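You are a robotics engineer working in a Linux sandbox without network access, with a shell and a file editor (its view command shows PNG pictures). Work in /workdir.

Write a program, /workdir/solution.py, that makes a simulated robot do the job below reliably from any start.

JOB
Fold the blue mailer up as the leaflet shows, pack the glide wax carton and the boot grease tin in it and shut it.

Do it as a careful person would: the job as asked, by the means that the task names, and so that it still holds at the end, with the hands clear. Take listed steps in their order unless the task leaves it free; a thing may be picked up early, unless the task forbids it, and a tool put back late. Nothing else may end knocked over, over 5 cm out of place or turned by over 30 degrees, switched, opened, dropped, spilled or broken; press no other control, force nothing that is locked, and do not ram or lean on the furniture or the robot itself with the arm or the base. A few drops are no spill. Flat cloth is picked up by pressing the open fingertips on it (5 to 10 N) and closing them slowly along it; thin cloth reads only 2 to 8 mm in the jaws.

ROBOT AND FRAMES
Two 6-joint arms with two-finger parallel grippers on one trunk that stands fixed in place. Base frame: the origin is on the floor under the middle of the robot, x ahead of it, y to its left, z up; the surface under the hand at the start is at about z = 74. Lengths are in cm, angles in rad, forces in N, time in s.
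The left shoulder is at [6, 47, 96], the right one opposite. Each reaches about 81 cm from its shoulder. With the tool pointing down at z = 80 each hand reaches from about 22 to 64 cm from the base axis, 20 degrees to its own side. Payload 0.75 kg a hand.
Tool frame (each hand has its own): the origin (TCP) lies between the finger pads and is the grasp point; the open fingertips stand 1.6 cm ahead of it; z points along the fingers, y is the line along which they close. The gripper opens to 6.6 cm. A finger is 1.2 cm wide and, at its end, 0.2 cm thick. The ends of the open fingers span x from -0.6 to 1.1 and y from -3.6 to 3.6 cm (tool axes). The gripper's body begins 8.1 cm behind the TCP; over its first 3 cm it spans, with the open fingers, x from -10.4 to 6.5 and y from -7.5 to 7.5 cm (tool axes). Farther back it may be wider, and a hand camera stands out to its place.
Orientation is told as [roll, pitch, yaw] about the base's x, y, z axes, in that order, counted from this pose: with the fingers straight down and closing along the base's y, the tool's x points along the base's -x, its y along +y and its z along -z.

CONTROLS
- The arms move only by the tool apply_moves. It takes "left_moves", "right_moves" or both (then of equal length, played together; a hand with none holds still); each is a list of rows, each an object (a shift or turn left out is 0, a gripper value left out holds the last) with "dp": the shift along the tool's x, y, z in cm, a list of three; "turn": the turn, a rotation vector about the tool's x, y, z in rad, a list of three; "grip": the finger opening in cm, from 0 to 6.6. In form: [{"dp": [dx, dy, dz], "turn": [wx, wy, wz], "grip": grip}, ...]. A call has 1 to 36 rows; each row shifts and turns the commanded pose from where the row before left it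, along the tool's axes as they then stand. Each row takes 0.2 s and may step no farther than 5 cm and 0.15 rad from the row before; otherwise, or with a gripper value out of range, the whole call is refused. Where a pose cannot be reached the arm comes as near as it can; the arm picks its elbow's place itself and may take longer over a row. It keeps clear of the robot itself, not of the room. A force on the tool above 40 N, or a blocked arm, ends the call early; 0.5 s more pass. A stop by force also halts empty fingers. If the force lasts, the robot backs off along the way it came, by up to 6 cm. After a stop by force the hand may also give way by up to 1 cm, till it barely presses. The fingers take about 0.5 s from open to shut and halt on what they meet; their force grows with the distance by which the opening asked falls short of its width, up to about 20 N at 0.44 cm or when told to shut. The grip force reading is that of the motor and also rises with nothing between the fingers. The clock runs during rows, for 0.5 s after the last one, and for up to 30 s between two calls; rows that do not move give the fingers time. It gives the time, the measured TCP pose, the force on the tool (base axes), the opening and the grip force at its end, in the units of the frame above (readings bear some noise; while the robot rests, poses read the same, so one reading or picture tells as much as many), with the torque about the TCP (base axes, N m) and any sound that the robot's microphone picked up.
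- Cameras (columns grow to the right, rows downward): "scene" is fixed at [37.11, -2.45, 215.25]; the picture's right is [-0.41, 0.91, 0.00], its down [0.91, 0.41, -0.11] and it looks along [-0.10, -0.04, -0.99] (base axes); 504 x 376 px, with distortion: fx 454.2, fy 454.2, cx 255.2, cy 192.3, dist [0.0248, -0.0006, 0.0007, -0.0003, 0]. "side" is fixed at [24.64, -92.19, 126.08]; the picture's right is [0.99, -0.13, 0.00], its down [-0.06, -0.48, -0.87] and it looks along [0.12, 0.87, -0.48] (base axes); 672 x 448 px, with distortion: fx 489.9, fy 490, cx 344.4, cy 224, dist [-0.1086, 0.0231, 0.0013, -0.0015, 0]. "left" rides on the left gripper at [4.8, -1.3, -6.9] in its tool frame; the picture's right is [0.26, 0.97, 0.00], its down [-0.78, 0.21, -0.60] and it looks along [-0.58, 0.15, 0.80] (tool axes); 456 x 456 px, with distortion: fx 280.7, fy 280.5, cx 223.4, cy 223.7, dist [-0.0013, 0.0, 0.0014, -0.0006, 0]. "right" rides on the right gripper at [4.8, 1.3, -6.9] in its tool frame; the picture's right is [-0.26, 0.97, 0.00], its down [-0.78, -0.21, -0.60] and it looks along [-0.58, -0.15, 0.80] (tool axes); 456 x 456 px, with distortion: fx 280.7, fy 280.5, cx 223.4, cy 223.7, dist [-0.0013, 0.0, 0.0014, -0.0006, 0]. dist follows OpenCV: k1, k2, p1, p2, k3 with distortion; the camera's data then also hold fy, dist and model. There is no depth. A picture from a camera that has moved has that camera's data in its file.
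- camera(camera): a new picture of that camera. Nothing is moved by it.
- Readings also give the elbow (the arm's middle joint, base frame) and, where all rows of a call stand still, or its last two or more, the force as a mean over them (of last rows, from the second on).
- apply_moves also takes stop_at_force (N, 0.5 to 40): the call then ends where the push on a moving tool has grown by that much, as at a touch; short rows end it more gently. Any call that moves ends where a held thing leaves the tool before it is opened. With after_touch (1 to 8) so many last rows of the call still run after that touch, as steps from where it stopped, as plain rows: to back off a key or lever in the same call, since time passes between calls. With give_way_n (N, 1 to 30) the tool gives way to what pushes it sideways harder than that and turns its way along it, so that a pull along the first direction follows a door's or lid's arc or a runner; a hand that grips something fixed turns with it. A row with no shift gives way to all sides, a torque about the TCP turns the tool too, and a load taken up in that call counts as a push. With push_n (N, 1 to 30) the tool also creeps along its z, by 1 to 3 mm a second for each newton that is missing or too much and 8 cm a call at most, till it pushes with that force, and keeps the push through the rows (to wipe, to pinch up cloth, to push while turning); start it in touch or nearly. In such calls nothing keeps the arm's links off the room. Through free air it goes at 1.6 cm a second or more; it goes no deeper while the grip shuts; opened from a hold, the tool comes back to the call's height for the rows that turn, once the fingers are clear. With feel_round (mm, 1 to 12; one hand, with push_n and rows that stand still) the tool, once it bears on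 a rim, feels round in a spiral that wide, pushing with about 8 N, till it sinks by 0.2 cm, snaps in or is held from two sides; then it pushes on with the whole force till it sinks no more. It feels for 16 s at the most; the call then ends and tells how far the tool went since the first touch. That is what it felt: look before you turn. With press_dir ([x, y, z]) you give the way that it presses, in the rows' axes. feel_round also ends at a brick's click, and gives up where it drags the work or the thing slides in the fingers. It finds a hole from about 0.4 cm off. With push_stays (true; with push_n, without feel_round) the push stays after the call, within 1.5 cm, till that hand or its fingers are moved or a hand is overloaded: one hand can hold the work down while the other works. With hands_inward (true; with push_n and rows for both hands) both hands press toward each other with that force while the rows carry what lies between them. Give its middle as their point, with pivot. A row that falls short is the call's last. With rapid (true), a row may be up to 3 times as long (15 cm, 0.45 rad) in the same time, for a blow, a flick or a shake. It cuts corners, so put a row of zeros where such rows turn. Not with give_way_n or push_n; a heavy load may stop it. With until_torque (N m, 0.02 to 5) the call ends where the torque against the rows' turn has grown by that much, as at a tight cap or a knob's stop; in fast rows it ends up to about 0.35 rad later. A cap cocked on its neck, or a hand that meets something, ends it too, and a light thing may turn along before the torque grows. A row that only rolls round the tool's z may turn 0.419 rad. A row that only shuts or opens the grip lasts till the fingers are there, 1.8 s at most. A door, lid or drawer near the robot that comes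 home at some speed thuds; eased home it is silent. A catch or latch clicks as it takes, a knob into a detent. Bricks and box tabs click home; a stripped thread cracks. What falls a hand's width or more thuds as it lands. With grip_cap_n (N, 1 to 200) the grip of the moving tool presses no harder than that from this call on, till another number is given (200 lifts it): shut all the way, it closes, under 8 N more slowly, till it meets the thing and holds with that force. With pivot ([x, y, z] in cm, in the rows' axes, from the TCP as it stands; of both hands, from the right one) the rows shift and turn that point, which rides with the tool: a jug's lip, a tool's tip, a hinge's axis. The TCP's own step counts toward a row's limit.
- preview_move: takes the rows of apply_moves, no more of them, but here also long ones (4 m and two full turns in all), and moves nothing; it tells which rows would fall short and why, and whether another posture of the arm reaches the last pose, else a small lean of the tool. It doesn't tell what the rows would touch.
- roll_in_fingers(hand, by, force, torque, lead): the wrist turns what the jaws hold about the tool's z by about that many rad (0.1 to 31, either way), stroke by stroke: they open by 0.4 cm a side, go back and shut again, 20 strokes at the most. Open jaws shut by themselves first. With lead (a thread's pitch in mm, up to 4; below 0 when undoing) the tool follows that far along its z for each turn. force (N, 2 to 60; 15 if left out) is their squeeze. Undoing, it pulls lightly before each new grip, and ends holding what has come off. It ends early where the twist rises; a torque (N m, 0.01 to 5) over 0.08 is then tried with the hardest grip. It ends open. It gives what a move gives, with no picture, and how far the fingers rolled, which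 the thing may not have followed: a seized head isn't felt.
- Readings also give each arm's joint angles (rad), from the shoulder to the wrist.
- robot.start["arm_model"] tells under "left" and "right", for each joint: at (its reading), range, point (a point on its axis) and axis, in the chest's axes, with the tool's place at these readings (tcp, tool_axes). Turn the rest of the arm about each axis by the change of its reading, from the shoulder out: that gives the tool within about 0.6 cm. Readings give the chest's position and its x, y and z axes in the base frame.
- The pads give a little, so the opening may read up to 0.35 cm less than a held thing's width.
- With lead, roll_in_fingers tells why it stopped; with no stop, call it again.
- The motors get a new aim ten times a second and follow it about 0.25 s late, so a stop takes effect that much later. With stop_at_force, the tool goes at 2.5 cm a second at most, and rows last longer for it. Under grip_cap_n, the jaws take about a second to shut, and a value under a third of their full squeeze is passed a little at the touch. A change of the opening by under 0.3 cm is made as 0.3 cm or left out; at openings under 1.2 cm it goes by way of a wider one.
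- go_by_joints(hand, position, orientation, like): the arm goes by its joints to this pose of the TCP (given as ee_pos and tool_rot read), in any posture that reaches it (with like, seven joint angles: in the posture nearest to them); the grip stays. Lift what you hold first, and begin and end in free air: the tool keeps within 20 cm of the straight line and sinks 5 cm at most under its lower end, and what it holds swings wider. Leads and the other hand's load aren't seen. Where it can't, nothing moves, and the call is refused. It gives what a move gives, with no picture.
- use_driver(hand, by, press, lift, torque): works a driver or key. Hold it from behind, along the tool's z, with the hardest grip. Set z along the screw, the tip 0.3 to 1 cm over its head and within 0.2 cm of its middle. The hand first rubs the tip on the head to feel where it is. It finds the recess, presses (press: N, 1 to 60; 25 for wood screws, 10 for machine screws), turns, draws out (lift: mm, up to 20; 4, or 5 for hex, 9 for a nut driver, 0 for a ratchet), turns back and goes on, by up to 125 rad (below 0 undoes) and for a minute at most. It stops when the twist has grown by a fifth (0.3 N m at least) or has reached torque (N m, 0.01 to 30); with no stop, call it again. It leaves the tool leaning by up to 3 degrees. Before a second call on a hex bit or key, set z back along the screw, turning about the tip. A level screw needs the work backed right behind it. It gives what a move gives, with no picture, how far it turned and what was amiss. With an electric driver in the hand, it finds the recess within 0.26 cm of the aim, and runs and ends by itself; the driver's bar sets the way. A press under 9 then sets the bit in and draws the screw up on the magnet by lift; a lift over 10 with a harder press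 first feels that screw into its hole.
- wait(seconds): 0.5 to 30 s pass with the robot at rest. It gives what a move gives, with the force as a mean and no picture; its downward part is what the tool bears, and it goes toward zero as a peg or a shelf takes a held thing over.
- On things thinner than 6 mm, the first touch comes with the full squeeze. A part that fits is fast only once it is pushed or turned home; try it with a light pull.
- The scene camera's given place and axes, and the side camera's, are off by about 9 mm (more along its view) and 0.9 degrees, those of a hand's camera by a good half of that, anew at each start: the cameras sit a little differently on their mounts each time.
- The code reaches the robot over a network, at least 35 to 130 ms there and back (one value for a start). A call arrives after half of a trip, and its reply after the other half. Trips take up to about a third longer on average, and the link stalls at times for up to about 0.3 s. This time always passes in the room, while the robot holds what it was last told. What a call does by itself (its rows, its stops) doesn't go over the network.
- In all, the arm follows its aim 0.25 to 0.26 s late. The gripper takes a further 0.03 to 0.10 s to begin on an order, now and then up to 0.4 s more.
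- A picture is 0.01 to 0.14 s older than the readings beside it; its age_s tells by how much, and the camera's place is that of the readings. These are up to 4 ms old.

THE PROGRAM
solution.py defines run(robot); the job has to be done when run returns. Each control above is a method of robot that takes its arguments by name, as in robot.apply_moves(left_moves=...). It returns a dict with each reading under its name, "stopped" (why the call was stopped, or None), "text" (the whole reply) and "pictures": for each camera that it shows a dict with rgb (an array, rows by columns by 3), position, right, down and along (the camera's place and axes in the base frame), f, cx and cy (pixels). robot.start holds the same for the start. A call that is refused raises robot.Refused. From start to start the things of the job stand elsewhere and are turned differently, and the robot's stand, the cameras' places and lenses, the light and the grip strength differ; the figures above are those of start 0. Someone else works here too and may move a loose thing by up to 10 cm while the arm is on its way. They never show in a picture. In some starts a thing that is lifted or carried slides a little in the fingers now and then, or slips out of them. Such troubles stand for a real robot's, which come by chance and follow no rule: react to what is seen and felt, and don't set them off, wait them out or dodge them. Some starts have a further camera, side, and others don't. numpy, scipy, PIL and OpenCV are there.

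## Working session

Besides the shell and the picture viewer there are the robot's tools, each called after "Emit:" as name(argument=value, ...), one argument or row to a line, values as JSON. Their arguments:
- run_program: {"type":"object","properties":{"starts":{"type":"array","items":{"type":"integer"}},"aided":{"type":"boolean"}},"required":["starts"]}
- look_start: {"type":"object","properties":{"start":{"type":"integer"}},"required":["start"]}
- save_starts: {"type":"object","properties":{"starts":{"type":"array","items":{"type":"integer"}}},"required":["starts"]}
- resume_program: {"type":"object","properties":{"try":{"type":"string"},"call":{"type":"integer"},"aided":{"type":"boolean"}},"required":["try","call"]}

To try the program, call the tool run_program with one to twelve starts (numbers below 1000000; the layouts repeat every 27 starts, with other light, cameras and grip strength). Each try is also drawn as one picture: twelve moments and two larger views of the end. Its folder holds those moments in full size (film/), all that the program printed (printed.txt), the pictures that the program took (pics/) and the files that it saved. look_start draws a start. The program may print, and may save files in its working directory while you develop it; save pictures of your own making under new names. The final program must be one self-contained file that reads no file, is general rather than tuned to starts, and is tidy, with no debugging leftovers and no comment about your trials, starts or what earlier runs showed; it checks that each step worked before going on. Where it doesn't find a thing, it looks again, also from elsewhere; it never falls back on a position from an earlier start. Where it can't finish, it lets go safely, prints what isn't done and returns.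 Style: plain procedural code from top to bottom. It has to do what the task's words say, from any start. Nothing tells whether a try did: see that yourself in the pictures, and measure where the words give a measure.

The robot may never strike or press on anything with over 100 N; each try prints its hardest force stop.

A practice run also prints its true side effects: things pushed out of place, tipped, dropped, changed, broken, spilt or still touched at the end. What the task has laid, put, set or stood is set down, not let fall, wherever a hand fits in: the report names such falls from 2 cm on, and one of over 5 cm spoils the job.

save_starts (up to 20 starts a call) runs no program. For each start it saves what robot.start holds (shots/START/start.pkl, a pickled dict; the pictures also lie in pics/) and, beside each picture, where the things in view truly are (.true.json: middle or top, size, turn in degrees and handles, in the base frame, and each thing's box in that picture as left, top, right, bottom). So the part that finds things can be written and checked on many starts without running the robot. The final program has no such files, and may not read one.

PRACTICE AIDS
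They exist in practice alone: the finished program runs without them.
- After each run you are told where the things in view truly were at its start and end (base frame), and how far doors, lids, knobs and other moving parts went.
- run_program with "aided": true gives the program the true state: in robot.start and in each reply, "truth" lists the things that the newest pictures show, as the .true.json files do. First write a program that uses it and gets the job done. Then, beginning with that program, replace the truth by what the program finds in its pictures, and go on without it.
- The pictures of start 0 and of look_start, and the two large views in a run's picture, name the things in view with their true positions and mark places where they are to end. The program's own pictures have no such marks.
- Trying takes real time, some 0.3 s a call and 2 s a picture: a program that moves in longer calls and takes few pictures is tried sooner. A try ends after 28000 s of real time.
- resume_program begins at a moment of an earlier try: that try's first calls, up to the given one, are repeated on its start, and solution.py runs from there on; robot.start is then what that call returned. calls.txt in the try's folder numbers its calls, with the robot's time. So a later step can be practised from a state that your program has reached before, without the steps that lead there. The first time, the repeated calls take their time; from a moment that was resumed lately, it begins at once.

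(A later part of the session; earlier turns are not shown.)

```bash
cd /workdir && cat src/e_moves.py src/e_things.py
```

```text
# ---------------------------------------------------------------- moves about the mailer

TIP = np.array([0.33, 0, 1.64])


def blank_axes():
    return turn([0, 0, S['place'][2]])


def to_world(point):
    return np.array([*S['place'][:2], TABLE]) + blank_axes() @ np.asarray(point, float)


def to_blank(point):
    return blank_axes().T @ (point - to_world([0, 0, 0]))


def spot(name, u, v, z, **changed):
    """Where a point of a panel lies, with the creases as last seen but for those named."""
    return on_panel(name, u, v, z, dict(S['angles'], **changed))


def stance(h, point, lean=0, tilt=0, roll=0, grip=0, finger=0, deep=0, swing=0):
    """The tool's place, axes and opening that put a fingertip at a point of the blank's frame.

    The hand leans to its own side, tilts toward the front wall and is swung toward the lid. At roll 0
    the fingers close along v; finger is then 1 for the outer tip, -1 for the inner one, 0 for the
    point between them. deep lets the tip reach that far beyond the point.
    """
    s = SIDE[h]
    R = blank_axes() @ about(EZ, -s * swing) @ about(EY, -tilt) @ about(EX, -s * lean) @ DOWN @ about(EZ, s * roll)
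    return to_world(point) - R @ (TIP + [0, s * finger * grip / 2, -deep]), R, grip


def backed(stop, by):
    """A stop drawn back along the fingers."""
    return stop[0] - by * stop[1][:, 2], stop[1], stop[2]


def moved(stop, by):
    return stop[0] + blank_axes() @ np.asarray(by, float), stop[1], stop[2]


def here(h):
    return (*goal_pose(h), ARM[h]['grip'])


def fingertip(h, finger=0):
    """Where a fingertip is, in the blank's frame."""
    p, R = pose(h)
    return to_blank(p + R @ (TIP + [0, SIDE[h] * finger * S['now'][h + '_opening'] / 2, 0]))


def go(h, *stops, step=2.5, **options):
    return play({h: joint_path(h, stops, step)}, **options)


def shift(h, by, **options):
    """Move the tool by a vector of the blank's frame."""
    return go(h, moved(here(h), by), **options)


def set_grip(h, grip, cap=200):
    play({h: [(ARM[h]['goal'], grip)]}, rest=2 if cap == 200 else 8, grip_cap_n=cap)
    return S['now'][h + '_opening']


def pinch(h):
    """Shut the fingers; True if they hold card."""
    settle(h, 0.15)
    return 0.08 < set_grip(h, 0) < 0.7


def pause(seconds):
    take_reply(S['robot'].wait(seconds=seconds))


def sweep(first, last, step=10):
    return np.linspace(first, last, 2 + int(abs(last - first) / step))


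def travel(h, stop):
    """Go to a stop by the joints' shortest way; both ends lie in free air."""
    q0 = ARM[h]['goal']
    q1 = posture(h, stop[0], stop[1])
    n = 1 + int(np.max(np.abs(q1 - q0) / [0.06, 0.06, 0.07, 0.1, 0.1, 0.11]))
    return play({h: [(q0 + (q1 - q0) * i / n, stop[2]) for i in range(1, n + 1)]})


def posture(h, p, R):
    """Joint angles for a pose, with the wrist as little twisted as may be."""
    s, best = SIDE[h], None
    for twist in (0, 1.2, -1.2):
        for roll in (-2, 0, 2):
            q, miss = solve_arm(h, p, R, np.array([0.7, 0.4, 1.6, twist, 1.0, roll]))
            cost = 100 * miss + abs(q[3]) + 0.1 * abs(q[5]) + 3 * (q[4] < 0)
            if best is None or cost < best[0]:
                best = cost, q, miss
    if best[2] > 0.5:
        raise Trouble('the %s hand cannot reach %s' % (h, np.round(p, 1)))
    return best[1]


def stand_by(h, roll=0, grip=OPEN):
    travel(h, (np.array([33, SIDE[h] * 33, TABLE + 20]), DOWN @ about(EZ, SIDE[h] * roll), grip))


def nudge(h, stop, within=0.2):
    """Go to a stop against light resistance, by aiming beyond it; gives the stop that was aimed at."""
    aimed = stop
    for _ in range(3):
        go(h, aimed, step=0.4)
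        short = stop[0] - pose(h)[0]
        if np.linalg.norm(short) < within:
            break
        aimed = aimed[0] + np.clip(0.8 * short, -0.6, 0.6), stop[1], stop[2]
    return here(h)


def come(h, stop, back=7, step=1.2):
    """Go to a stop from behind, along the fingers."""
    near = backed(stop, back)
    travel(h, moved(near, [0, SIDE[h] * 2, max(0, TABLE + 13 - near[0][2])]))
    go(h, near)
    return go(h, stop, step=step)


def leave(h, back=7):
    """Take the pressure off a hand and draw it back along its fingers, and up."""
    ARM[h]['trim'][:] = 0
    go(h, (*pose(h), ARM[h]['grip']), step=0.6)
    near = backed(here(h), back)
    go(h, near, moved(near, [0, SIDE[h] * 2, max(0, TABLE + 13 - near[0][2])]), step=2)


def let_go(h, grip=2.5, back=6):
    go(h, (*pose(h), 0), step=0.5)
    set_grip(h, grip)
    leave(h, back)


def height(h):
    """How high the lowest corner of the fingertips is over the table."""
    p, R = pose(h)
    half = S['now'][h + '_opening'] / 2 + 0.2
    return min((p + R @ [x, y, 1.64])[2] for x in (-0.3, 1.1) for y in (-half, half)) - TABLE


def touch_down(h):
    """Lower the hand from just above the table until it stops."""
    for _ in range(8):
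        before = height(h)
        by = np.clip(before - 0.45, 0.25, 0.8)
        shift(h, [0, 0, -by], step=0.25)
        if before - height(h) < 0.4 * by and before < 0.8:
            return
    raise Trouble('the %s hand does not find the table' % h)


def pressed(h, stop, force):
    """A stop moved so that the soft arm presses down there with about this many N and does not skid."""
    reach = (stop[0] - ARM[h]['point'][0]) * [1, 1, 0]
    give = min(1, reach @ reach / 47 ** 2) / 10
    return stop[0] - (EZ + 0.85 * unit(reach)) * force * give, stop[1], stop[2]


def hold(h, u, d, force=18, lean=40, grip=5):
    """Pin the blank to the table with the sides of both fingertips, d cm to the hand's own side."""
    come(h, stance(h, [u, SIDE[h] * d, 1.5], lean, roll=90, grip=grip))
    touch_down(h)
    go(h, pressed(h, here(h), force - 6), step=0.5)


def swing_force(h, force):
    """Make the arm push inward about its first joint, the softest, with about this many N."""
    lever = np.linalg.norm((pose(h)[0] - ARM[h]['point'][0])[:2]) / 100
    ARM[h]['trim'][0] = force * lever / 82


def lift_edge(h, edge, inward, length, angle, force, **how):
    """Push an open fingertip against a flat panel's edge and drag the edge up by friction."""
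    inward = np.array(inward, float)
    come(h, stance(h, edge - 0.6 * inward + EZ, grip=OPEN, **how), back=4)
    touch_down(h)
    swing_force(h, force)
    play({h: [(ARM[h]['goal'], OPEN)]})
    shift(h, [0, 0, pose(h)[0][2] - goal_pose(h)[0][2] - 0.05], step=0.04); sh('ease', h, SIDE[h] * how['finger'])
    ARM[h]['goal'][0] = joints(h)[0]
    go(h, *[moved(here(h), length * (inward * (1 - np.cos(a)) + EZ * np.sin(a))) for a in np.radians(sweep(4, angle, 4))], step=0.15); sh('up', h, SIDE[h] * how['finger'])
    pause(3)
    swing_force(h, 0)
    shift(h, -2.5 * inward)


def carried(stop_at, place):
    """Stops, from part 0 to 1 of a movement, in which the blank also slides to a new place."""
    first, stops = S['place'], []
    for part in np.linspace(0, 1, 9)[1:]:
        S['place'] = first + part * (np.array(place) - first)
        stops.append(stop_at(part))
    return stops


def slide_to(h, place, force=0):
    """Slide the mailer over the table by what the hand holds, and then press it down there."""
    p, R = to_blank(pose(h)[0]), blank_axes().T @ goal_pose(h)[1]
    go(h, *carried(lambda part: pressed(h, (to_world(p), blank_axes() @ R, 0), min(force, 3)), place), step=1)
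    if force:
        go(h, pressed(h, (to_world(p), blank_axes() @ R, 0), force), step=0.5)


# ---------------------------------------------------------------- the carton and the tin

THINGS = {'left': dict(name='glide wax carton', size=(8.5, 4.2, 1.8), v=3.4),
          'right': dict(name='boot grease tin', size=(5.2, 5.2, 1.9), v=-2.9)}


def thing_hue(h, view):
    """Where a picture shows the carton's yellow or the tin's red."""
    blue, green = view['blue'], view['green']
    if h == 'left':
        hue = ramp(green + 0.22 * blue, 0.01, 0.06) * ramp(blue / 2 + green, 0.08, 0.02) * ramp(blue, -0.35, -0.5)
    else:
        hue = ramp(green, -0.1, -0.2) * ramp(blue, -0.25, -0.4)
    return hue * ramp(view['bright'], 3.4, 3.7)


def spot_thing(h, views, low, high):
    """The place between two corners where the thing's colour shows over the largest area, and that area."""
    grid = np.stack(np.meshgrid(*[np.arange(a, b, 0.25) for a, b in zip(low, high)], [TABLE + 1.9]), -1)[:, :, 0]
    hue = np.max([sample(thing_hue(h, view), project(view, grid), 0) for view in views], axis=0)
    area = 2 * np.pi * 2.2 ** 2 * cv2.GaussianBlur(hue, (0, 0), 2.2 / 0.25, borderType=cv2.BORDER_CONSTANT)
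    return grid.reshape(-1, 3)[area.argmax(), :2], area.max()


def fit_thing(h, views, at):
    """The place and turn at which the thing's outline takes in the most of its colour and the least wood."""
    length, width, high = THINGS[h]['size']
    rim = np.radians(np.arange(0, 360, 15))
    foot = np.c_[np.cos(rim), np.sin(rim)] if length == width else np.array([[1, 1], [1, -1], [-1, -1], [-1, 1]])
    corners = np.array([[a * length / 2, b * width / 2, z] for a, b in foot for z in (0, high)])
    worth = [thing_hue(h, view) * (0.8 + 1.2 * view['wood']) + 0.2 - 1.2 * view['wood'] for view in views]

    def score(x):
        total = 0
        for view, image in zip(views, worth):
            uv = project(view, corners @ turn([0, 0, x[2]]).T + [x[0], x[1], TABLE])
            mask = cv2.fillConvexPoly(np.zeros(image.shape, np.uint8), cv2.convexHull(np.int32(16 * uv)), 1, shift=4)
            total += image[mask > 0].sum()
        return total
    yaws = [0.4] if length == width else np.arange(-1.5, 1.6, 0.2)
    x = max([np.r_[at + [a, b], yaw] for a in (-1, 0, 1) for b in (-1, 0, 1) for yaw in yaws], key=score)
    moves = np.vstack([np.zeros(3), np.eye(3), -np.eye(3)]) * [1, 1, 0.25 * (length != width)]
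    for step in (0.6, 0.6, 0.6, 0.3, 0.3, 0.3, 0.15, 0.15, 0.15, 0.07, 0.07, 0.07):
        x = max(x + step * moves, key=score)
    return x[:2], x[2]


def see_thing(h, at):
    """The thing's place and turn, if the hand's camera has it in view near the given place."""
    views = [look(h)]
    at, area = spot_thing(h, views, at - 14, at + 14); dump('see', views=views, h=h, at=at, area=area)
    return fit_thing(h, views, at) if area > 4 else None


def find_thing(h):
    """Look over the table for the hand's thing, from one place after another."""
    s = SIDE[h]
    for x, d, yaw in ((30, 20, 40), (36, 40, 0), (30, 8, 10), (34, 30, -60), (32, 50, -90)):
        travel(h, (np.array([x, s * d, TABLE + 27]), DOWN @ about(EZ, -s * yaw), OPEN))
        views = [look(h), look('scene')]
        at, area = spot_thing(h, views, [18, s * 28 - 36], [68, s * 28 + 36]); dump('find', views=views, h=h, at=at, area=area)
        if area > 5:
            return fit_thing(h, views, at)
    raise Trouble('the %s is not to be seen' % THINGS[h]['name'])


def on_thing(at, yaw, z, grip=0):
    """The hand astride a thing, tilted along its length, with the fingertips z over the table."""
    R = turn([0, 0, yaw]) @ about(EY, -S['tilt']) @ DOWN @ about(EZ, 180)
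    return np.array([at[0], at[1], TABLE + z]) - R @ TIP, R, grip


def grip_yaw(h, at, yaw):
    """Of the two ways to take a thing, the one that keeps the wrist free and its camera toward the robot."""
    def cost(yaw):
        try:
            return 20 * (abs(posture(h, *on_thing(at, yaw, 3)[:2])[5]) > 2.85) - np.cos(yaw)
        except Trouble:
            return 100
    return min([yaw, yaw + np.pi], key=cost)


def holds(h):
    return abs(S['now'][h + '_opening'] - THINGS[h]['size'][1]) < 0.7


def pick_up(h):
    """Find the hand's thing, take it and lift it just off the table; gives how high the fingertips were."""
    thing = THINGS[h]
    for _ in range(4):
        at, yaw = find_thing(h)
        for _ in range(4):
            yaw = grip_yaw(h, at, yaw)
            travel(h, on_thing(at, yaw, 9, OPEN))
            before = at
            at, yaw = see_thing(h, at) or find_thing(h)
            if np.linalg.norm(at - before) < 2.5:
                break
        yaw = grip_yaw(h, at, yaw)
        travel(h, on_thing(at, yaw, 3.2, OPEN))
        settle(h)
        go(h, on_thing(at, yaw, 0.6, OPEN), step=0.6)
        settle(h, 0.2)
        low = fingertip(h)[2]
        set_grip(h, 0, 11); sh('picked', h)
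        if holds(h) and low < 1.3:
            shift(h, [0, 0, 1.3], step=0.7)
            return low
        set_grip(h, OPEN)
        shift(h, [0, 0, 10])
    raise Trouble('the %s cannot be picked up' % thing['name'])


def put_down(h, at, yaw, z):
    """Set the held thing down and let it go."""
    go(h, on_thing(at, yaw, z + 1.2), step=1.5)
    if holds(h):
        settle(h, 0.2)
        go(h, on_thing(at, yaw, z - 0.2), step=0.4); sh('down', h)
    set_grip(h, min(OPEN, THINGS[h]['size'][1] + 1.1))
    shift(h, [0, 0, 3], step=0.8)


def in_the_way(h, points):
    """Which of these places are too near to the blank, as it lies and is lined up, or to the hands' work."""
    near = points[:, 0] < 42
    outline = flat_outline()[0][::4]
    for part in np.linspace(0, 1, 7):
        x, y, yaw = S['place'] + part * (LINED_UP - S['place'])
        gap = np.linalg.norm(points[:, None] - (outline @ turn([0, 0, yaw]).T)[:, :2] - [x, y], axis=2).min(1)
        near |= gap < THINGS[h]['size'][0] / 2 + 2
    return near | (np.abs(points[:, 1]) < 27)


def set_aside(h):
    """Move the hand's thing to where it is clear of the folding."""
    S['tilt'] = 0
    for _ in range(4):
        at = find_thing(h)[0]
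        if not in_the_way(h, at[None])[0]:
            return stand_by(h, 90)
        spots = np.array([[x, SIDE[h] * d] for x in np.arange(42, 51) for d in np.arange(28, 48)], float)
        free = np.abs(spots[:, 1] - S['place'][1]) < 52
        for margin in ([0, 0], [2, 0], [-2, 0], [0, -2 * SIDE[h]]):
            free &= ~in_the_way(h, spots + margin)
        spot = spots[free][np.linalg.norm(spots[free] - at, axis=1).argmin()]
        low = pick_up(h)
        yaw = grip_yaw(h, spot, -SIDE[h] * 0.4)
        travel(h, on_thing(spot, yaw, low + 1.6))
        put_down(h, spot, yaw, low)
        shift(h, [0, 0, 7])
    raise Trouble('the %s stays in the way' % THINGS[h]['name'])


def pack(h):
    s, thing = SIDE[h], THINGS[h]
    S['tilt'] = 16
    for _ in range(4):
        low = pick_up(h)
        yaw, at = S['place'][2], to_world([0.6, thing['v'], 0])
        beside = to_world([0.3, s * 15, 0])
        travel(h, on_thing(to_world([0.3, s * 26, 0]), yaw, low + 1.6))
        go(h, on_thing(beside, yaw, low + 1.4))
        if holds(h):
            go(h, on_thing(beside, yaw, low + 8.2), on_thing(at, yaw, low + 8.2), on_thing(at, yaw, low + 2), step=2)
            put_down(h, at, yaw, low + CARD)
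            shift(h, [-2, 0, 6.5])
            set_grip(h, OPEN)
            seen = see_thing(h, at[:2])
            shift(h, [0, s * 17, 1.5])
            if seen and np.all(np.abs(to_blank([*seen[0], TABLE])[:2]) < [4, 7]):
                return
        else:
            set_grip(h, OPEN)
            shift(h, [0, s * 5, 10])
    raise Trouble('the %s is not packed' % thing['name'])
```

```bash
cd /workdir && cat src/f_steps.py
```

```text
# ---------------------------------------------------------------- walls and ears

LINED_UP = np.array([29.0, -2.5, 0.17])


def drag_point(h):
    """A point of the flat blank far out on the hand's side, over the table and within easy reach."""
    def cost(point):
        ends = np.array([place[:2] + (turn([0, 0, place[2]]) @ point)[:2] for place in (S['place'], LINED_UP)])
        reach = np.linalg.norm(ends - ARM[h]['point'][0, :2], axis=1)
        return np.maximum(0, np.r_[6 * (25 - ends[:, 0]), 33 - reach, 4 * (reach - 54)]).sum() - abs(point[1])
    spots = [(u, d) for u in (-4, 0, 4) for d in (13, 20.5)] + [(-8.5, 11.5), (8.5, 11.5), (17, 10.5)]
    return min([np.array([u, SIDE[h] * d, CARD]) for u, d in spots], key=cost)


def drag_blank(force):
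    """With a fingertip of each hand on the blank, slide it toward its lined-up place; False if a tip stuck."""
    first, paths, ends = S['place'], {}, {}
    points = {h: drag_point(h) for h in HANDS}

    def on_blank(h, up=0):
        R = about(EX, -SIDE[h] * 10) @ DOWN
        return to_world(points[h] + EZ * up) - R @ TIP, R, 0
    for h in HANDS:
        come(h, on_blank(h, 1.2))
        touch_down(h)
        points[h][2] = fingertip(h)[2]
    for h in HANDS:
        S['place'] = LINED_UP
        ends[h] = on_blank(h)[0]
        S['place'] = first
        push = force * (1 - 0.3 * unit(ends[h] - on_blank(h)[0]) @ unit(ends[h] - ARM[h]['point'][0]))
        go(h, pressed(h, on_blank(h), push), step=0.5)
        paths[h] = joint_path(h, carried(lambda part: pressed(h, on_blank(h), push), LINED_UP), 1.0)
    n = max(len(path) for path in paths.values())
    slid = play({h: [path[i * len(path) // n] for i in range(n)] for h, path in paths.items()}); sh('dragged', 'right'); sh('dragged', 'left')
    for _ in range(2):
        lag = {h: np.clip(ends[h] - pose(h)[0], -1.5, 1.5) * [1, 1, 0] for h in HANDS}
        slid = slid and play({h: joint_path(h, [(here(h)[0] + lag[h], here(h)[1], 0)], 0.5) for h in HANDS}); sh('lag', 'right'); sh('lag', 'left')
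    for h in HANDS:
        leave(h)
    return slid


def lined_up(slack=1.0):
    off = S['place'] - LINED_UP
    return np.linalg.norm(off[:2]) < 2 * slack and abs(off[2]) < 0.1 * slack


def line_up():
    """Bring the flat blank to where both hands reach it well."""
    force = 8
    for slack in (1, 1.1, 1.2, 1.4, 1.6, 1.8):
        if lined_up(slack):
            return
        force += 3 if drag_blank(force) else -3
        stand_by('left', 90)
        observe('right')
    if not lined_up(2.2):
        raise Trouble('the blank does not slide into place')


def bend_back_ear(h, top):
    s, name, wall = SIDE[h], h + ' back ear', S['angles']['back']

    def at(a, w=3.8):
        return stance(h, spot(name, 8.5, s * (9 + w), 0, **{name: a}), np.interp(a, [50, 90], [48, 30]), wall / 4, grip=3, finger=1)
    first = max(S['angles'][name] - 14, 7 if wall < 15 else -14)
    come(h, at(first, 6.6), back=4)
    settle(h, 0.15)
    go(h, at(first), step=0.6); sh('under', h, s)
    go(h, *[at(a, np.interp(a, [60, 110], [3.8, 4.2])) for a in sweep(first, top)], step=0.6); sh('top', h, s)
    pause(9)
    go(h, *[at(a) for a in sweep(top, 60)], step=1)
    leave(h, 3)
    observe(h, {name: 86})


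def fold_ear(h, name, bend):
    """Bend an ear well past square, and again if it springs back too far."""
    for top in (153, 162, 170):
        bend(top)
        if S['angles'][h + ' ' + name] > 81:
            return
    raise Trouble('the %s %s does not stay folded' % (h, name))


def raise_first_ear(h):
    """With the other hand pinning the blank, lift the back ear off the table and fold it upright."""
    s, name = SIDE[h], h + ' back ear'
    hold(OTHER[h], 5, 3, 20)
    observe(h)
    for force in (12, 14, 10, 16, 12, 18):
        lift_edge(h, np.array([8.6, s * 14.2, 0]), [0, -s, 0], 5.2, 34, force, lean=5, finger=1)
        leave(h, 3)
        observe(h, {name: 10})
        if S['angles'][name] >= 5:
            fold_ear(h, 'back ear', lambda top: bend_back_ear(h, top))
            return leave(OTHER[h])
    raise Trouble('the back ear does not lift')


def on_back_ear(h, wall, grip=0, lead=-12, lift=0):
    """The hand on the upright back ear, as a handle for the back wall."""
    name = h + ' back ear'
    point = spot(name, 9.2, SIDE[h] * 12.4, CARD / 2, back=wall, rock=0, lift=lift, **{name: 90})
    return stance(h, point, 0, wall + lead, 0, grip, deep=2)


def take(h, stop_at, what, back=6):
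    """Pinch card at the stop that stop_at gives; after a miss, look again."""
    for _ in range(3):
        come(h, stop_at(), back)
        if pinch(h):
            return
        let_go(h, 4, back)
        observe(h)
    raise Trouble('the %s hand cannot get hold of the %s' % (h, what))


def raise_back_wall(h):
    """With the other hand pinning the bottom, give the back wall's crease its first bend, by the ear."""
    o = OTHER[h]
    for top in (64, 72, 80):
        hold(o, 0, 4, 16)
        observe(h)
        wall = S['angles']['back']
        take(h, lambda: on_back_ear(h, S['angles']['back'], 4.5), 'back ear', 7)
        go(h, *[on_back_ear(h, b) for b in sweep(wall + 5, top)], step=0.5); mm('wall', h)
        pause(3)
        go(h, *[on_back_ear(h, b) for b in sweep(top - 6, 32)], step=0.7); mm('down', h)
        leave(o)
        set_grip(h, 2.5)
        observe(o, dict(back=29))
        if S['angles']['back'] > 20:
            return
        leave(h)
    raise Trouble('the back wall does not lift')


def rock_blank(h):
    """Tip the blank over its back wall's crease, so that its front comes off the table."""
    wall = S['angles']['back']
    go(h, on_back_ear(h, wall, 2.5, -5), step=1)
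    if not pinch(h):
        let_go(h, 4)
        observe(h)
        take(h, lambda: on_back_ear(h, S['angles']['back'], 4.5, -5), 'back ear')
    slide_to(h, [30, 0, 0])
    go(h, *[on_back_ear(h, b, lead=-5) for b in sweep(wall, 12)], step=0.7)
    go(h, *carried(lambda part: on_back_ear(h, 12 - 22 * part, lead=-5, lift=4 * part), [28.5, 0, 0]), step=0.7); mm('rocked', h)
    observe(OTHER[h], dict(rock=wall + 10, lift=4))


def on_front_wall(h, wall, grip=0, lag=0, roll=90, **changed):
    """The hand on the front wall, its fingers square to it but for a lag."""
    point = spot('front', -11.2, SIDE[h] * 6, CARD / 2, front=wall, **changed)
    return stance(h, point, 12 if roll > 0 else 20, 90 - wall - dict(S['angles'], **changed).get('rock', 0) - lag, roll, grip, deep=1.64 if roll > 0 else 3)


def raise_front_wall(h):
    """Take the front wall over from the other hand's rocking, set the blank down and bend the wall well over."""
    o = OTHER[h]
    take(h, lambda: on_front_wall(h, 0, 5, 55 - S['angles']['rock']), 'front wall'); mm('pinched', h)
    rocked = S['angles']['rock']
    set_grip(o, 3)
    leave(o)
    stand_by(o, 90)
    S['angles'].update(rock=0, heel=0, lift=0)

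    def lowered(part):
        stop = on_front_wall(h, 55 - rocked + (35 + rocked) * part, rock=rocked * (1 - part), lift=max(0, 4 - 12 * part))
        return pressed(h, stop, 5 * part ** 2)
    go(h, *carried(lowered, [29, 0, 0]), step=0.6); mm('down', h); assume(F=110)
    go(h, *[pressed(h, on_front_wall(h, a), 6) for a in sweep(95, 137)], step=0.5); mm('over', h)
    pause(12)
    go(h, *[pressed(h, on_front_wall(h, a), (a - 80) / 11) for a in sweep(135, 87)], step=0.7); mm('back', h); assume(F=87)
    slide_to(h, [33.5, 0, -0.12], 8); mm('slid', h)
    observe(o, dict(front=86, back=25))


def bend_front_ear(h, roll, top):
    name = h + ' front ear'

    def at(a, off=1.3):
        return stance(h, spot(name, -8.8, SIDE[h] * 13.1, CARD / 2 - off, **{name: a}), 22, 0, roll)
    first = S['angles'][name]
    come(h, at(first, 2.6), back=5)
    settle(h, 0.25)
    go(h, *[at(a) for a in sweep(first, top)], step=0.7); sh('ear', h)
    pause(13)
    go(h, *[at(a) for a in sweep(top - 5, 80)], step=1)
    leave(h, 5)
    observe(h, {name: 88})


def fix_front_wall(h):
    take(h, lambda: on_front_wall(h, S['angles']['front'], 3, roll=-90), 'front wall', 5)
    go(h, pressed(h, on_front_wall(h, 87, roll=-90), 9), step=0.5)


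def on_ear_end(h, wall, lead, grip=0):
    """The hand on the far end of the folded back ear."""
    name = h + ' back ear'
    point = spot(name, 8.7, SIDE[h] * 12.3, CARD / 2, back=wall, **{name: 90})
    return stance(h, point, 0, wall + lead, 180, grip)


def stand_back_wall(h):
    """Draw the back wall upright by its ear, in several pulls; the hand ends holding it there."""
    for pull in range(5):
        wall = S['angles']['back']
        lead, top = -16 - wall, min(88, wall + 49)
        take(h, lambda: on_ear_end(h, S['angles']['back'], lead, 4), 'back ear', 5)
        go(h, *[pressed(h, on_ear_end(h, b, lead), 2 + b / 20) for b in sweep(wall, top)], step=0.5); mm('wall', h)
        if top == 88:
            S['angles']['back'] = 88
            return
        pause(3 + 5 * pull)
        go(h, *[on_ear_end(h, b, lead) for b in sweep(top, 0.6 * top - 5)], step=0.7)
        let_go(h, 2.5, 5)
        observe(h, dict(back=0.6 * (top - 10)))
    raise Trouble('the back wall does not stand up')


def rolled(h, stop, angle):
    """A stop of the holding hand, with the mailer rolled up about the bottom's edge on that hand's side."""
    A, edge = about(blank_axes()[:, 0], -SIDE[h] * angle), to_world([0, SIDE[h] * 9.4, 0])
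    return edge + A @ (stop[0] - edge), A @ stop[1], stop[2]


def start_side(h, u=-3.5, tilt=11):
    """While the other hand tips the mailer, get a finger under the side and bend it up once."""
    s, o, name = SIDE[h], OTHER[h], h + ' outer'

    def at(a, grip=0):
        point = spot(h + ' inner', u, s * 19.9, 0 if grip else CARD / 2, **{name: a})
        R = about(blank_axes()[:, 0], -s * min(55, 90 - a)) @ stance(h, point, 0, tilt)[1]
        return to_world(point + [0, 0, 0.8 * (a < 1)]) - R @ (TIP + [0, s * grip / 2, 0]), R, grip
    firm = here(o)
    level = (*pose(o), 0)
    for tip in (7, 9, 11):
        go(o, level, rolled(o, level, tip), step=0.3); sh('rolled', o)
        come(h, at(0, 5.5), back=6); sh('under', h, s)
        go(o, level, firm, step=0.3)
        go(h, *[at(a, 5.5) for a in sweep(5, 30)], *[at(33, grip) for grip in (4.5, 3.5, 2.5, 1.5, 0)], step=0.6)
        held = 0.08 < set_grip(h, 0) < 0.7; sh('pinched', h)
        if held:
            go(h, *[at(a) for a in sweep(40, 88)], step=0.6); sh('up', h)
            pause(3)
            go(h, *[at(a) for a in sweep(85, 48)], step=0.8)
        let_go(h, 2.5, 5)
        observe(h, {name: 44 * held})
        if S['angles'][name] > 30:
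            return
    raise Trouble('the %s side does not lift' % h)


def on_side(h, lean=0, grip=0, z=1.1):
    """The fingers astride the rolled side wall, low down."""
    return stance(h, [-1.2, SIDE[h] * (9.5 if grip else 9.05), z], lean, 8, 180, grip, -1)


def on_inner_wall(angle, r):
    """Where a fingertip lies on a side's inner wall, r cm from its top, once that has turned by angle: (d, z)."""
    top, a = np.radians(min(angle, 90)), np.radians(angle)
    return (np.array([9.33, 6.45]) + 0.67 * np.array([-np.sin(top), np.cos(top)])
            + r * np.array([-np.sin(a), np.cos(a)]) + 0.2 * np.array([np.cos(a), np.sin(a)]))


def roll_side(h, u=-2.2):
    """Stand the side up and roll its inner wall over and down, to a finger's width from shut."""
    s, name = SIDE[h], h + ' outer'

    def on_edge(a):
        point = spot(h + ' inner', u, s * 22.45, 0, **{name: a, h + ' top': 0, h + ' inner': 0})
        return (*stance(h, point, np.interp(a, [45, 85], [14, 25]), 6, 180, 9, 1, 3)[:2], 6.5)

    def on_face(a, lean=25, tilt=6, swing=0, grip=6.5):
        d, z = on_inner_wall(a, 3.1)
        return stance(h, [u, s * d, z], lean, tilt, 180, grip, 1, swing=swing)

    def astride(a):
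        outer = np.array([9.5, np.interp(a, [120, 150], [3.2, 1.35])])
        span = on_inner_wall(a, np.interp(a, [118, 150], [3.1, 5])) - outer
        lean = np.degrees(np.arctan2(span[1], -span[0]))
        return stance(h, [np.interp(a, [120, 150], [u, -1.2]), s * 9.5, outer[1]], lean, 7, 180, np.linalg.norm(span), -1)
    first = S['angles'][name] - 12
    come(h, moved(on_edge(first), [0, s * 1.0, 0]), back=6)
    settle(h, 0.2)
    go(h, *[on_edge(a) for a in sweep(first, 85)], step=0.6); sh('upright', h, s); assume(**{h[0] + 'ow': 90})
    go(h, *[on_face(a, np.interp(a, [50, 100], [25, 14])) for a in sweep(10, 104)], step=0.5); sh('face', h, s); assume(**{h[0] + 'wt': 85, h[0] + 'iw': 15})
    if S['angles']['front'] < 88:
        swung = [on_face(106, 14, 6 - w / 6, -w) for w in sweep(10, 75)]
        go(h, *swung, step=0.6); sh('swung', h, s)
        go(h, *[on_face(108, 14, -6.5, -75, grip) for grip in np.arange(6, 3.7, -0.44)], step=0.3); sh('nudged', h, s); assume(F=90)
        go(h, on_face(120, 14, -6.5, -75, 3.8), step=0.3); sh('nudged', h, s)
        go(h, *[on_face(120, 14, -6.5, -75, grip) for grip in (4.7, 5.6, 6.5)], step=0.4)
        go(h, *[on_face(120, 14, 6 - w / 6, -w) for w in sweep(70, 0)], step=0.6)
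    else:
        go(h, on_face(112, 14), on_face(120, 14), step=0.4)
    sh('face', h, s); assume(**{h[0] + 'iw': 30})
    go(h, *[astride(a) for a in sweep(122, 152, 3)], step=0.4); sh('close', h, -s); assume(**{h[0] + 'iw': 90})
    pause(10)
    S['angles'].update({name: 90, h + ' top': 80, h + ' inner': 99, 'front': 89.5})


def shut_side(h):
    """Squeeze the inner wall against the outer one."""
    s = SIDE[h]
    for lean in (-4, -8, 0, -6):
        nudge(h, on_side(h, lean, 3.3)); sh('low', h, -s)
        off = goal_pose(h)[0] - on_side(h, lean, 3.3)[0]
        stops = [on_side(h, lean * (grip - 0.9) / 2.4, grip) for grip in np.arange(3, 0.8, -0.3)]
        go(h, *[(p + off, R, grip) for p, R, grip in stops], step=0.3); sh('in', h, -s)
        if set_grip(h, 0) > 1.1:
            pause(10); sh('waited', h, -s)
        if S['now'][h + '_opening'] < 1.1:
            return
    raise Trouble('the %s inner wall does not shut' % h)


def press_tabs_home(h):
    """Push the inner wall down, by the friction of a light grip, until both its tabs have clicked."""
    for cap, z in ((11, 1.2), (8, 1.6), (15, 1.8), (20, 2.0), (12, 2.0)):
        if S['clicks'] < 2:
            set_grip(h, 1.3)
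            nudge(h, on_side(h, 0, 1.3, z), 0.3)
            set_grip(h, 0, cap); sh('cap%d' % cap, h)
        for force in range(16, 28 + int(1.3 * cap), 7):
            if S['clicks'] < 2 and fingertip(h)[2] > 0.5:
                go(h, pressed(h, on_side(h, z=fingertip(h)[2]), force), step=0.4); sh('press%d' % force, h)
        go(h, on_side(h, z=fingertip(h)[2]), step=0.4)
    if S['clicks'] < 2:
        raise Trouble("the %s inner wall's tabs do not click home" % h)
    set_grip(h, 1.8)
    nudge(h, on_side(h, 0, 1.8, 1.6))
    set_grip(h, 0); sh('firm', h)


def lock_side(h):
    observe(h)
    start_side(h)
    S['clicks'] = 0
    roll_side(h)
    shut_side(h)
    press_tabs_home(h)
```

```bash
cd /workdir && cat src/g_lid.py src/h_run.py dev/dev.py dev/aided.py dev/exp.py dev/fake.py
```

```text
# ---------------------------------------------------------------- the lid

def hold_lid(h):
    take(h, lambda: stance(h, spot('lid', 16.4, SIDE[h] * 6.8, CARD / 2), 75, 0, 90, 3.5), 'lid', 10)


def on_flap(h, angle, grip=0):
    return stance(h, spot('flap', 26.9, SIDE[h] * 5.2, CARD / 2, flap=angle), 82, angle, -90, grip)


def bend_flap(h):
    """Bend the flap only so far that it keeps the spring with which it holds the lid shut."""
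    take(h, lambda: on_flap(h, S['angles']['flap'], 4), 'flap', 7)
    go(h, *[on_flap(h, a) for a in sweep(S['angles']['flap'] + 5, 112)], step=0.5); sh('112', h)
    go(h, *[on_flap(h, a) for a in sweep(105, 58)], step=0.8); assume(T=58)
    let_go(h, 2.5, 6)
    observe(h, dict(flap=56))


def on_wing(h, angle, off=0.0):
    """The hand's front finger on the back of the lid's wing, the other one clear behind the lid."""
    name = h + ' wing'
    tip = spot(name, 17.9, SIDE[h] * 12.4, -off - np.interp(angle, [0, 60], [0.6, 0]), **{name: angle})
    lid = spot('lid', 20, 0, 0)[0]
    return stance(h, tip, 75, 0, 90, np.clip(lid + np.interp(angle, [130, 170], [0.9, 0.1]) - tip[0], 1.5, OPEN), -1)


def squeeze_wing(h):
    """Fold the wing flat on the lid and hold it there."""
    for _ in range(3):
        first = S['angles'][h + ' wing']
        come(h, on_wing(h, first, 1.3), back=8)
        settle(h, 0.2)
        go(h, *[on_wing(h, a) for a in sweep(first, 168, 5)], step=0.5); assume(**{h[0] + 'lw': 172})
        if 0.45 < set_grip(h, 0) < 1.3:
            return
        ease_off_wing(h)
        observe(h)
    raise Trouble('the %s wing does not fold' % h)


def ease_off_wing(h):
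    go(h, *[on_wing(h, a) for a in sweep(165, 95, 5)], step=0.6); assume(**{h[0] + 'lw': 103})
    leave(h, 8)


def on_corner(h, lid, grip=0, flap=112):
    """The fingers astride the corner between the lid and its folded flap."""
    tips = spot('lid', 19.5, SIDE[h] * 2, 0, lid=lid), spot('flap', 26.3, SIDE[h] * 2, 0, lid=lid, flap=flap)
    return stance(h, np.mean(tips, 0), np.interp(lid, [0, 45], [30, 5]), lid - 90 + flap / 2, 90, grip)


def shut_lid(h):
    first, flap = S['angles']['lid'], S['angles']['flap']

    def on_flap_back(a, off=0.0):
        return stance(h, spot('flap', 26.3, SIDE[h] * 2, -off, flap=a), 30, first - 34, 90, np.interp(a, [60, 110], [5.4, 4.4]), -1)
    travel(h, moved(on_flap_back(flap, 3), [0, SIDE[h] * 16, 0]))
    go(h, on_flap_back(flap, 3), on_flap_back(flap, 1), step=1.2)
    settle(h, 0.2)
    go(h, *[on_flap_back(a) for a in sweep(flap, 108, 5)], step=0.4); sh('flap', h)
    set_grip(h, 0, 12); sh('corner', h)
    for lo, hi in ((first, 50), (55, 70)):
        go(h, *[pressed(h, on_corner(h, a), 5) for a in sweep(lo, hi, 4)], step=0.6); sh('lid%d' % hi, h)
    assume(L=70)

    def on_lid(a, tilt, grip):
        return stance(h, spot('lid', 19.7, SIDE[h] * 2, 0, lid=a), 5, tilt, 90, grip, 1)
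    width = S['now'][h + '_opening']
    go(h, pressed(h, on_lid(72, 36, width + 0.5), 5), pressed(h, on_lid(75, 20, 4.6), 5), step=0.4, grip_cap_n=200); sh('rolled', h)
    go(h, *[pressed(h, on_lid(a, 1.3 * (90 - a), 4.6), 5) for a in sweep(77, 90, 4)], step=0.3); sh('90', h)
    go(h, pressed(h, on_lid(90, 0, 4.6), 12), step=0.3); sh('press', h)
    pause(30)
    leave(h)


# ---------------------------------------------------------------- the job

def get_ready():
    for h in HANDS:
        stand_by(h, 90)
    S['angles'] = dict(FLAT)
    if not any(survey() for _ in range(3)):
        raise Trouble('the cameras do not agree on where the blank is')


def clear_table():
    for h in HANDS:
        set_aside(h)
    observe('right')
    line_up()


def raise_walls():
    raise_first_ear('right'); save('ear')
    raise_back_wall('right')
    rock_blank('right')
    raise_front_wall('left')


def fold_ears():
    fold_ear('right', 'front ear', lambda top: bend_front_ear('right', 0, top))
    fix_front_wall('right')
    let_go('left')
    observe('left')
    fold_ear('left', 'front ear', lambda top: bend_front_ear('left', 0, top))
    fold_ear('left', 'back ear', lambda top: bend_back_ear('left', top)); save('lbe')
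    stand_back_wall('left')
    let_go('right')
    S['angles']['front'] = 81


def lock_sides():
    lock_side('right'); save('right')
    let_go('left')
    slide_to('right', [35, 0, 0.1], 8)
    lock_side('left')
    let_go('right', 2.5, 8)
    stand_by('right', 90)
    slide_to('left', [33, 0, 0.06])
    let_go('left', 2.5, 8)
    observe('left', dict(front=89.5, back=90))


def pack_things():
    for h in HANDS:
        pack(h)
        observe(h)


def fold_lid():
    hold_lid('right')
    slide_to('right', [32.5, 0, 0.08])
    observe('left')
    bend_flap('left')
    squeeze_wing('left')
    pause(5)
    let_go('right', 3.5, 10)
    observe('right')
    squeeze_wing('right')
    pause(12)
    for h in HANDS:
        ease_off_wing(h)
        stand_by(h, 90)
    observe('left', {'left wing': 103, 'right wing': 103})


def shut_mailer():
    shut_lid('left')
    observe('left', dict(lid=91, flap=88))


STEPS = [get_ready, clear_table, raise_walls, fold_ears, lock_sides, pack_things, fold_lid, shut_mailer]
# ------------------------------------------------ development only
import sys, pickle, os
sys.path.insert(0, '/workdir/dev')
from rec import Rec
def log(*a):
    with open('log.txt', 'a') as f: print(S['robot'].n, ' '.join(map(str, a)).replace(', ', ',').replace('.0,', ',').replace('.0]', ']'), file=f)
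def rr(a, n=2): return np.round(a, n).tolist()
SHORT = {'front wall': 'F', 'back wall': 'B', 'lid': 'L', 'tuck flap': 'T', 'blue mailer': 'M'}
TR = {}; QUIET = set()
def truth():
    r = getattr(S['robot'], 'last', None) if 'last' in S['robot'].__dict__ else S['robot'].start
    for t in r.get('truth') or []:
        n = t['name'].replace('blue mailer ', '')
        TR[SHORT.get(n) or ''.join(w[0] for w in n.split())] = dict(t, n=S['robot'].n)
    return TR
def angles():
    T = truth()
    if not T: return ''
    m = T['M']
    return 'M%s,%d%s ' % (m['centre'][:2], m['yaw'] + 90, ',t%d' % m['tilt'] if m['tilt'] else '') + ' '.join('%s=%d%s' % (n, round(t['now']), '' if t['n'] == S['robot'].n else '?') for n, t in sorted(T.items()) if abs(t.get('now', 0)) > 0.9 and n not in QUIET)
def true_place():
    T = truth(); m = T['M']; a = np.radians(m['yaw'] + 90)
    if 'low' in T and 'row' in T and T['low']['n'] == T['row']['n'] == m['n']:
        d = np.array(T['low']['pivot']) - T['row']['pivot']; a = 0.6 * (np.arctan2(d[1], d[0]) - np.pi / 2) + 0.4 * a
    return np.array([m['centre'][0], m['centre'][1], a])
def save(tag):
    pickle.dump(({k: v for k, v in S.items() if k not in ('robot', 'now')}, ARM), open('state_%s.pkl' % tag, 'wb')); log('SAVED', tag, 't', round(S['now']['t']))
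def restore(robot, run, tag):
    import glob
    s, a = pickle.load(open(glob.glob('/workdir/runs/%s*' % run)[0] + '/state_%s.pkl' % tag, 'rb'))
    S.update(s); ARM.update(a); S.update(robot=robot, now=robot.start)
def B(p):
    x, y, a = S['place']
    return turn([0, 0, -a]) @ (np.array(p) - [x, y, TABLE])
def tip(h, s=0):
    return np.array([0.3, s * S['now'][h + '_opening'] / 2, 1.64])
def snap(*names):
    names = names or ('side', 'right', 'scene')
    for n in names or ('side',):
        S['robot'].camera(camera=n)
def retruth():
    S['place'] = true_place() + S['gauge']
def sh(tag, h, s=0):
    p, R = pose(h); g, G = goal_pose(h); pt = tip(h, s)
    log(tag, rr(B(p + R @ pt)), 'e', rr(p + R @ pt - g - G @ pt, 1), 'F', rr(S['now'][h + '_ft_force'], 0), S['now'][h + '_opening'], angles(), S['now']['stopped'] or '')
NAMES = {'R': 'rock', 'F': 'front', 'B': 'back', 'L': 'lid', 'T': 'flap'}
for h_ in HANDS: NAMES.update({h_[0] + k: h_ + ' ' + n for k, n in dict(fe='front ear', be='back ear', lw='wing', ow='outer', wt='top', iw='inner').items()})
def begin(robot, run, tag):
    robot = Rec(robot); restore(robot, run, tag); snap('scene'); truth()
    return robot
FAKE = bool(os.environ.get('FAKE'))
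def assume(**k):
    if FAKE: S['angles'].update({NAMES[n]: v for n, v in k.items()})
from shape import gripper
from scipy.spatial import cKDTree
def _poly_dist(P, poly):
    a = np.array(poly, float); d = np.roll(a, -1, 0) - a
    rel = P[:, None, :2] - a; t = np.clip((rel * d).sum(-1) / (d * d).sum(-1), 0, 1)
    e = np.linalg.norm(rel - t[..., None] * d, axis=-1).min(1)
    cr = d[:, 0] * rel[..., 1] - d[:, 1] * rel[..., 0]; ins = (cr <= 1e-9).all(1) | (cr >= -1e-9).all(1)
    z = P[:, 2] - 0.15; r = (np.hypot(np.where(ins, 0, e), z) - 0.15).min()
    if ins.any() and z[ins].max() > 0 > z[ins].min(): r = min(r, -min(z[ins].max(), -z[ins].min(), e[ins].max()) - 0.15)
    return r
def _cloud(h, q, g):
    p, R = true_chain(h, q)[:2]
    p = p + EZ * max(0, 74.15 - min((p + R @ [0.3, k * g / 2, 1.64])[2] for k in (-1, 1)))
    return {k: P @ R.T + p for k, P in gripper(round(float(g), 1), h).items()}
def gaps(qs, fingers=False):
    out = {}; poses = panel_poses(S.get('angles', {})); cl = {h: _cloud(h, *qs[h]) for h in HANDS}
    for h in HANDS:
        for k, P in cl[h].items():
            if k[0] == 'f' and not fingers: continue
            Q = (P - to_world([0, 0, 0])) @ blank_axes()
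            for n, (A, t) in poses.items():
                if n != 'base' or S['angles'].get('rock'): out[h[0] + k + '/' + n] = _poly_dist((Q - t) @ A, PANELS[n][3])
            out[h[0] + k + '/table'] = Q[:, 2].min()
            out[h[0] + k + '/plate'] = np.linalg.norm(np.maximum(0, np.c_[P[:, 0] - 16.5, 4.3 - Q[:, 2], Q[:, 2] - 9.3]), axis=1).min() - 1
    lab = {h: [k for k, P in cl[h].items() for _ in P] for h in HANDS}
    d, j = cKDTree(np.vstack(list(cl['left'].values()))).query(np.vstack(list(cl['right'].values()))); i = d.argmin()
    out['h:' + lab['left'][j[i]] + '/' + lab['right'][i]] = d[i] - 0.3
    return out
_play = play
def play(paths, rest=0, **options):
    if 'angles' in S and FAKE:
        n = max(len(p) for p in paths.values()); worst = {}
        for i in sorted(set(range(0, n, 3)) | {n - 1}):
            qs = {h: paths[h][min(i, len(paths[h]) - 1)] if h in paths else (joints(h), ARM[h]['grip']) for h in HANDS}
            for k, v in gaps(qs).items():
                if (k[0] == 'h' or any(k[0] == h[0] for h in paths)) and v < worst.get(k, 0.7): worst[k] = v
        if worst: log('  near', ' '.join('%s=%.1f' % kv for kv in sorted(worst.items(), key=lambda kv: kv[1])[:3]))
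        low = min(q[4] for p in paths.values() for q, g in p)
        if low < 0.25: log('  wrist', rr(low))
    ok = _play(paths, rest, **options)
    extra = [l[-90:] for l in S['now']['text'].split('\n') if 'reach' in l or 'sound' in l or 'heard' in l or 'click' in l]
    if not ok or extra: log('  STOP' if not ok else '  note', S['now']['stopped'], extra)
    return ok
def mm(tag, h):
    R = blank_axes().T @ pose(h)[1]; sh(tag + ' t%.0f' % np.degrees(np.arctan2(R[0, 2], -R[2, 2])), h)

def fresh():
    take_reply(S['robot'].wait(seconds=0.5)); return truth()
def dump(kind, **k):
    if FAKE: return
    for v in k.get('views', []): v['rgb'] = v['rgb'].astype(np.uint8)
    with open('obs.pkl', 'ab') as f:
        pickle.dump(dict(k, kind=kind, n=S['robot'].n, S={a: b for a, b in S.items() if a not in ('robot', 'now')}, ARM=ARM, truth=dict(TR), now={a: b for a, b in S['now'].items() if a != 'pictures'}), f)

def fresh():
    return truth()
INV = {v: k for k, v in NAMES.items()}
def dump(kind, **k):
    if FAKE or 'robot' not in S: return
    os.makedirs('obs', exist_ok=True)
    k['views'] = [dict({a: b for a, b in v.items() if a not in ('bright', 'blue', 'green', 'card', 'wood')}, rgb=v['rgb'].astype(np.uint8)) for v in k['views']]
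    if S['robot'].start.get('truth'): take_reply(S['robot'].wait(seconds=0.5)); truth()
    with open('obs/%04d.pkl' % S['robot'].n, 'wb') as f:
        pickle.dump(dict(k, kind=kind, n=S['robot'].n, S={a: b for a, b in S.items() if a not in ('robot', 'now')}, ARM=ARM, truth=dict(TR), now={a: b for a, b in S['now'].items() if a != 'pictures'}), f)
    if kind == 'surveyed' and TR: S['gauge'] = S['place'] - true_place(); log('gauge', rr(S['gauge'], 3))
    if kind in ('see', 'find'): log(kind, k['h'][0], rr(k['at'], 1), round(k['area']), TR.get('gwc' if k['h'] == 'left' else 'bgt', {}).get('centre', ''))
def observed(h, views, angles_, expected, place, found, seen, missed):
    dump('observe', views=views, h=h, expected=expected, prior=angles_)
    say = ' '.join('%s=%.0f' % (INV.get(k, k), a) for k, a in found.items() if abs(a) > 1.5)
    if TR:
        d = place - true_place() - S['gauge']
        say = 'd=%.1f,%.1f,%.1f ' % (d[0], d[1], np.degrees(d[2])) + ' '.join('!%s=%.0f/%.0f' % (k, found[NAMES[k]], t['now']) for k, t in TR.items() if k in NAMES and t['n'] >= S['robot'].n - 1 and abs(found[NAMES[k]] - t['now']) > 3.5) + ' | ' + say
    log('obs', h[0], 'M%.1f,%.1f,%.0f' % (place[0], place[1], np.degrees(place[2])), 'ag=%d/%d' % (seen, missed), say)
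if FAKE:
    def survey():
        S['place'] = true_place(); S['gauge'] = np.zeros(3); return True
    def observe(h, expected={}):
        S['angles'].update(expected); s = SIDE[h]
        lean = 10 if min(S['angles']['left top'], S['angles']['right top']) < 45 else 22
        travel(h, (np.array([S['place'][0], S['place'][1] + s * 27, TABLE + 19]), about(EX, -s * lean) @ DOWN @ about(EZ, s * 90), OPEN))
    def find_thing(h):
        t = TR['gwc' if h == 'left' else 'bgt']
        return THINGS[h].get('at') or (np.array(t['centre'][:2]), np.radians((t['yaw'] + 90) % 180 - 90) if h == 'left' else 0.4)
    def see_thing(h, at): return find_thing(h)
    _put = put_down
    def put_down(h, at, yaw, z):
        THINGS[h]['at'] = np.array(at[:2]), yaw
        return _put(h, at, yaw, z)
    holds = lambda h: True
    _sg = set_grip
    def set_grip(h, g, cap=200):
        _sg(h, g, cap); S['now'][h + '_opening'] = max(g, 0.5); S['clicks'] = 2; return max(g, 0.5)
def steps(first=0, last=99):
    for step in STEPS[first:last]:
        log('==', step.__name__); step(); save(step.__name__)
def run(robot):
    set_up(Rec(robot)); truth()
    try: steps(0, int(os.environ.get("LAST", 99)))
    except Trouble as e: log('TROUBLE', e); print('TROUBLE', e); snap('side', 'scene')
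"""Kinematic stand-in: python3 dev/fake.py RUN CALL  (dry-runs solution.py from that recorded reply)"""
import sys, os, copy, pickle, numpy as np
sys.path.insert(0, '/workdir/dev')
from rec import load
G = {}; os.environ['FAKE'] = '1'
exec(compile(open('/workdir/solution.py').read(), '/workdir/solution.py', 'exec'), G)
class Fake:
    class Refused(Exception): pass
    def __init__(s, start):
        s.start = start; s.now = dict(start); s.cmd = {}; s.q = {}; s.pics = dict(start.get('pictures') or {})
    def init(s):
        if not s.cmd:
            for h in G['HANDS']:
                s.q[h] = np.array(s.now[h + '_joint angles'])[G['JOINTS']]; s.cmd[h] = G['ARM'][h]['sent']
    def put(s, h):
        a = G['ARM'][h]; q = a['goal'].copy()
        p, R = G['true_chain'](h, q)[:2]; g = a['grip']
        low = min((p + R @ [0.3, k * g / 2, 1.64])[2] for k in (-1, 1))
        if low < 74.15: q = G['solve_arm'](h, p + [0, 0, 74.15 - low], R, q)[0]
        j = np.zeros(7); j[G['JOINTS']] = q; p, R = G['chain'](h, q)[:2]
        s.now = dict(s.now); s.now.update({h + '_joint angles': j.tolist(), h + '_ee_pos': p.tolist(), h + '_opening': g, 'stopped': None,
            h + '_tool_rot': G['Rotation'].from_matrix(R @ G['DOWN']).as_euler('xyz').tolist()})
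    def apply_moves(s, **kw):
        for h in G['HANDS']:
            if h + '_moves' in kw: s.put(h)
        return s.now
    def go_by_joints(s, hand, **kw): s.put(hand); return s.now
    def wait(s, **kw): return s.now
    def camera(s, camera): return dict(s.now, pictures=s.pics)
if __name__ == '__main__':
    import glob, json
    r = {}
    if sys.argv[1] == 'start':
        r = pickle.load(open('/workdir/shots/%s/start.pkl' % sys.argv[2], 'rb')); T = {}
        for f in glob.glob('/workdir/shots/%s/pics/*.true.json' % sys.argv[2]):
            j = json.load(open(f)); T.update({t['name']: t for t in (j if isinstance(j, list) else j['things'])})
        r['truth'] = list(T.values()); rec = []
    else: rec = load(sys.argv[1])
    for x in rec:
        if x[0] <= int(sys.argv[2]): r.update({k: v for k, v in x[3].items() if v is not None and not (isinstance(v, (list, dict)) and not v)}, stopped=None)
    d = '/tmp/fake%s' % sys.argv[2]; os.makedirs(d, exist_ok=True); os.chdir(d); open('log.txt', 'w')
    try: G['run'](Fake(r))
    finally: print(''.join(l for l in open('log.txt') if len(sys.argv) > 3 or 'near' in l or 'wrist' in l or 'SAVED' in l or '==' in l or 'TROUBLE' in l))
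    print('dry run ok')
```

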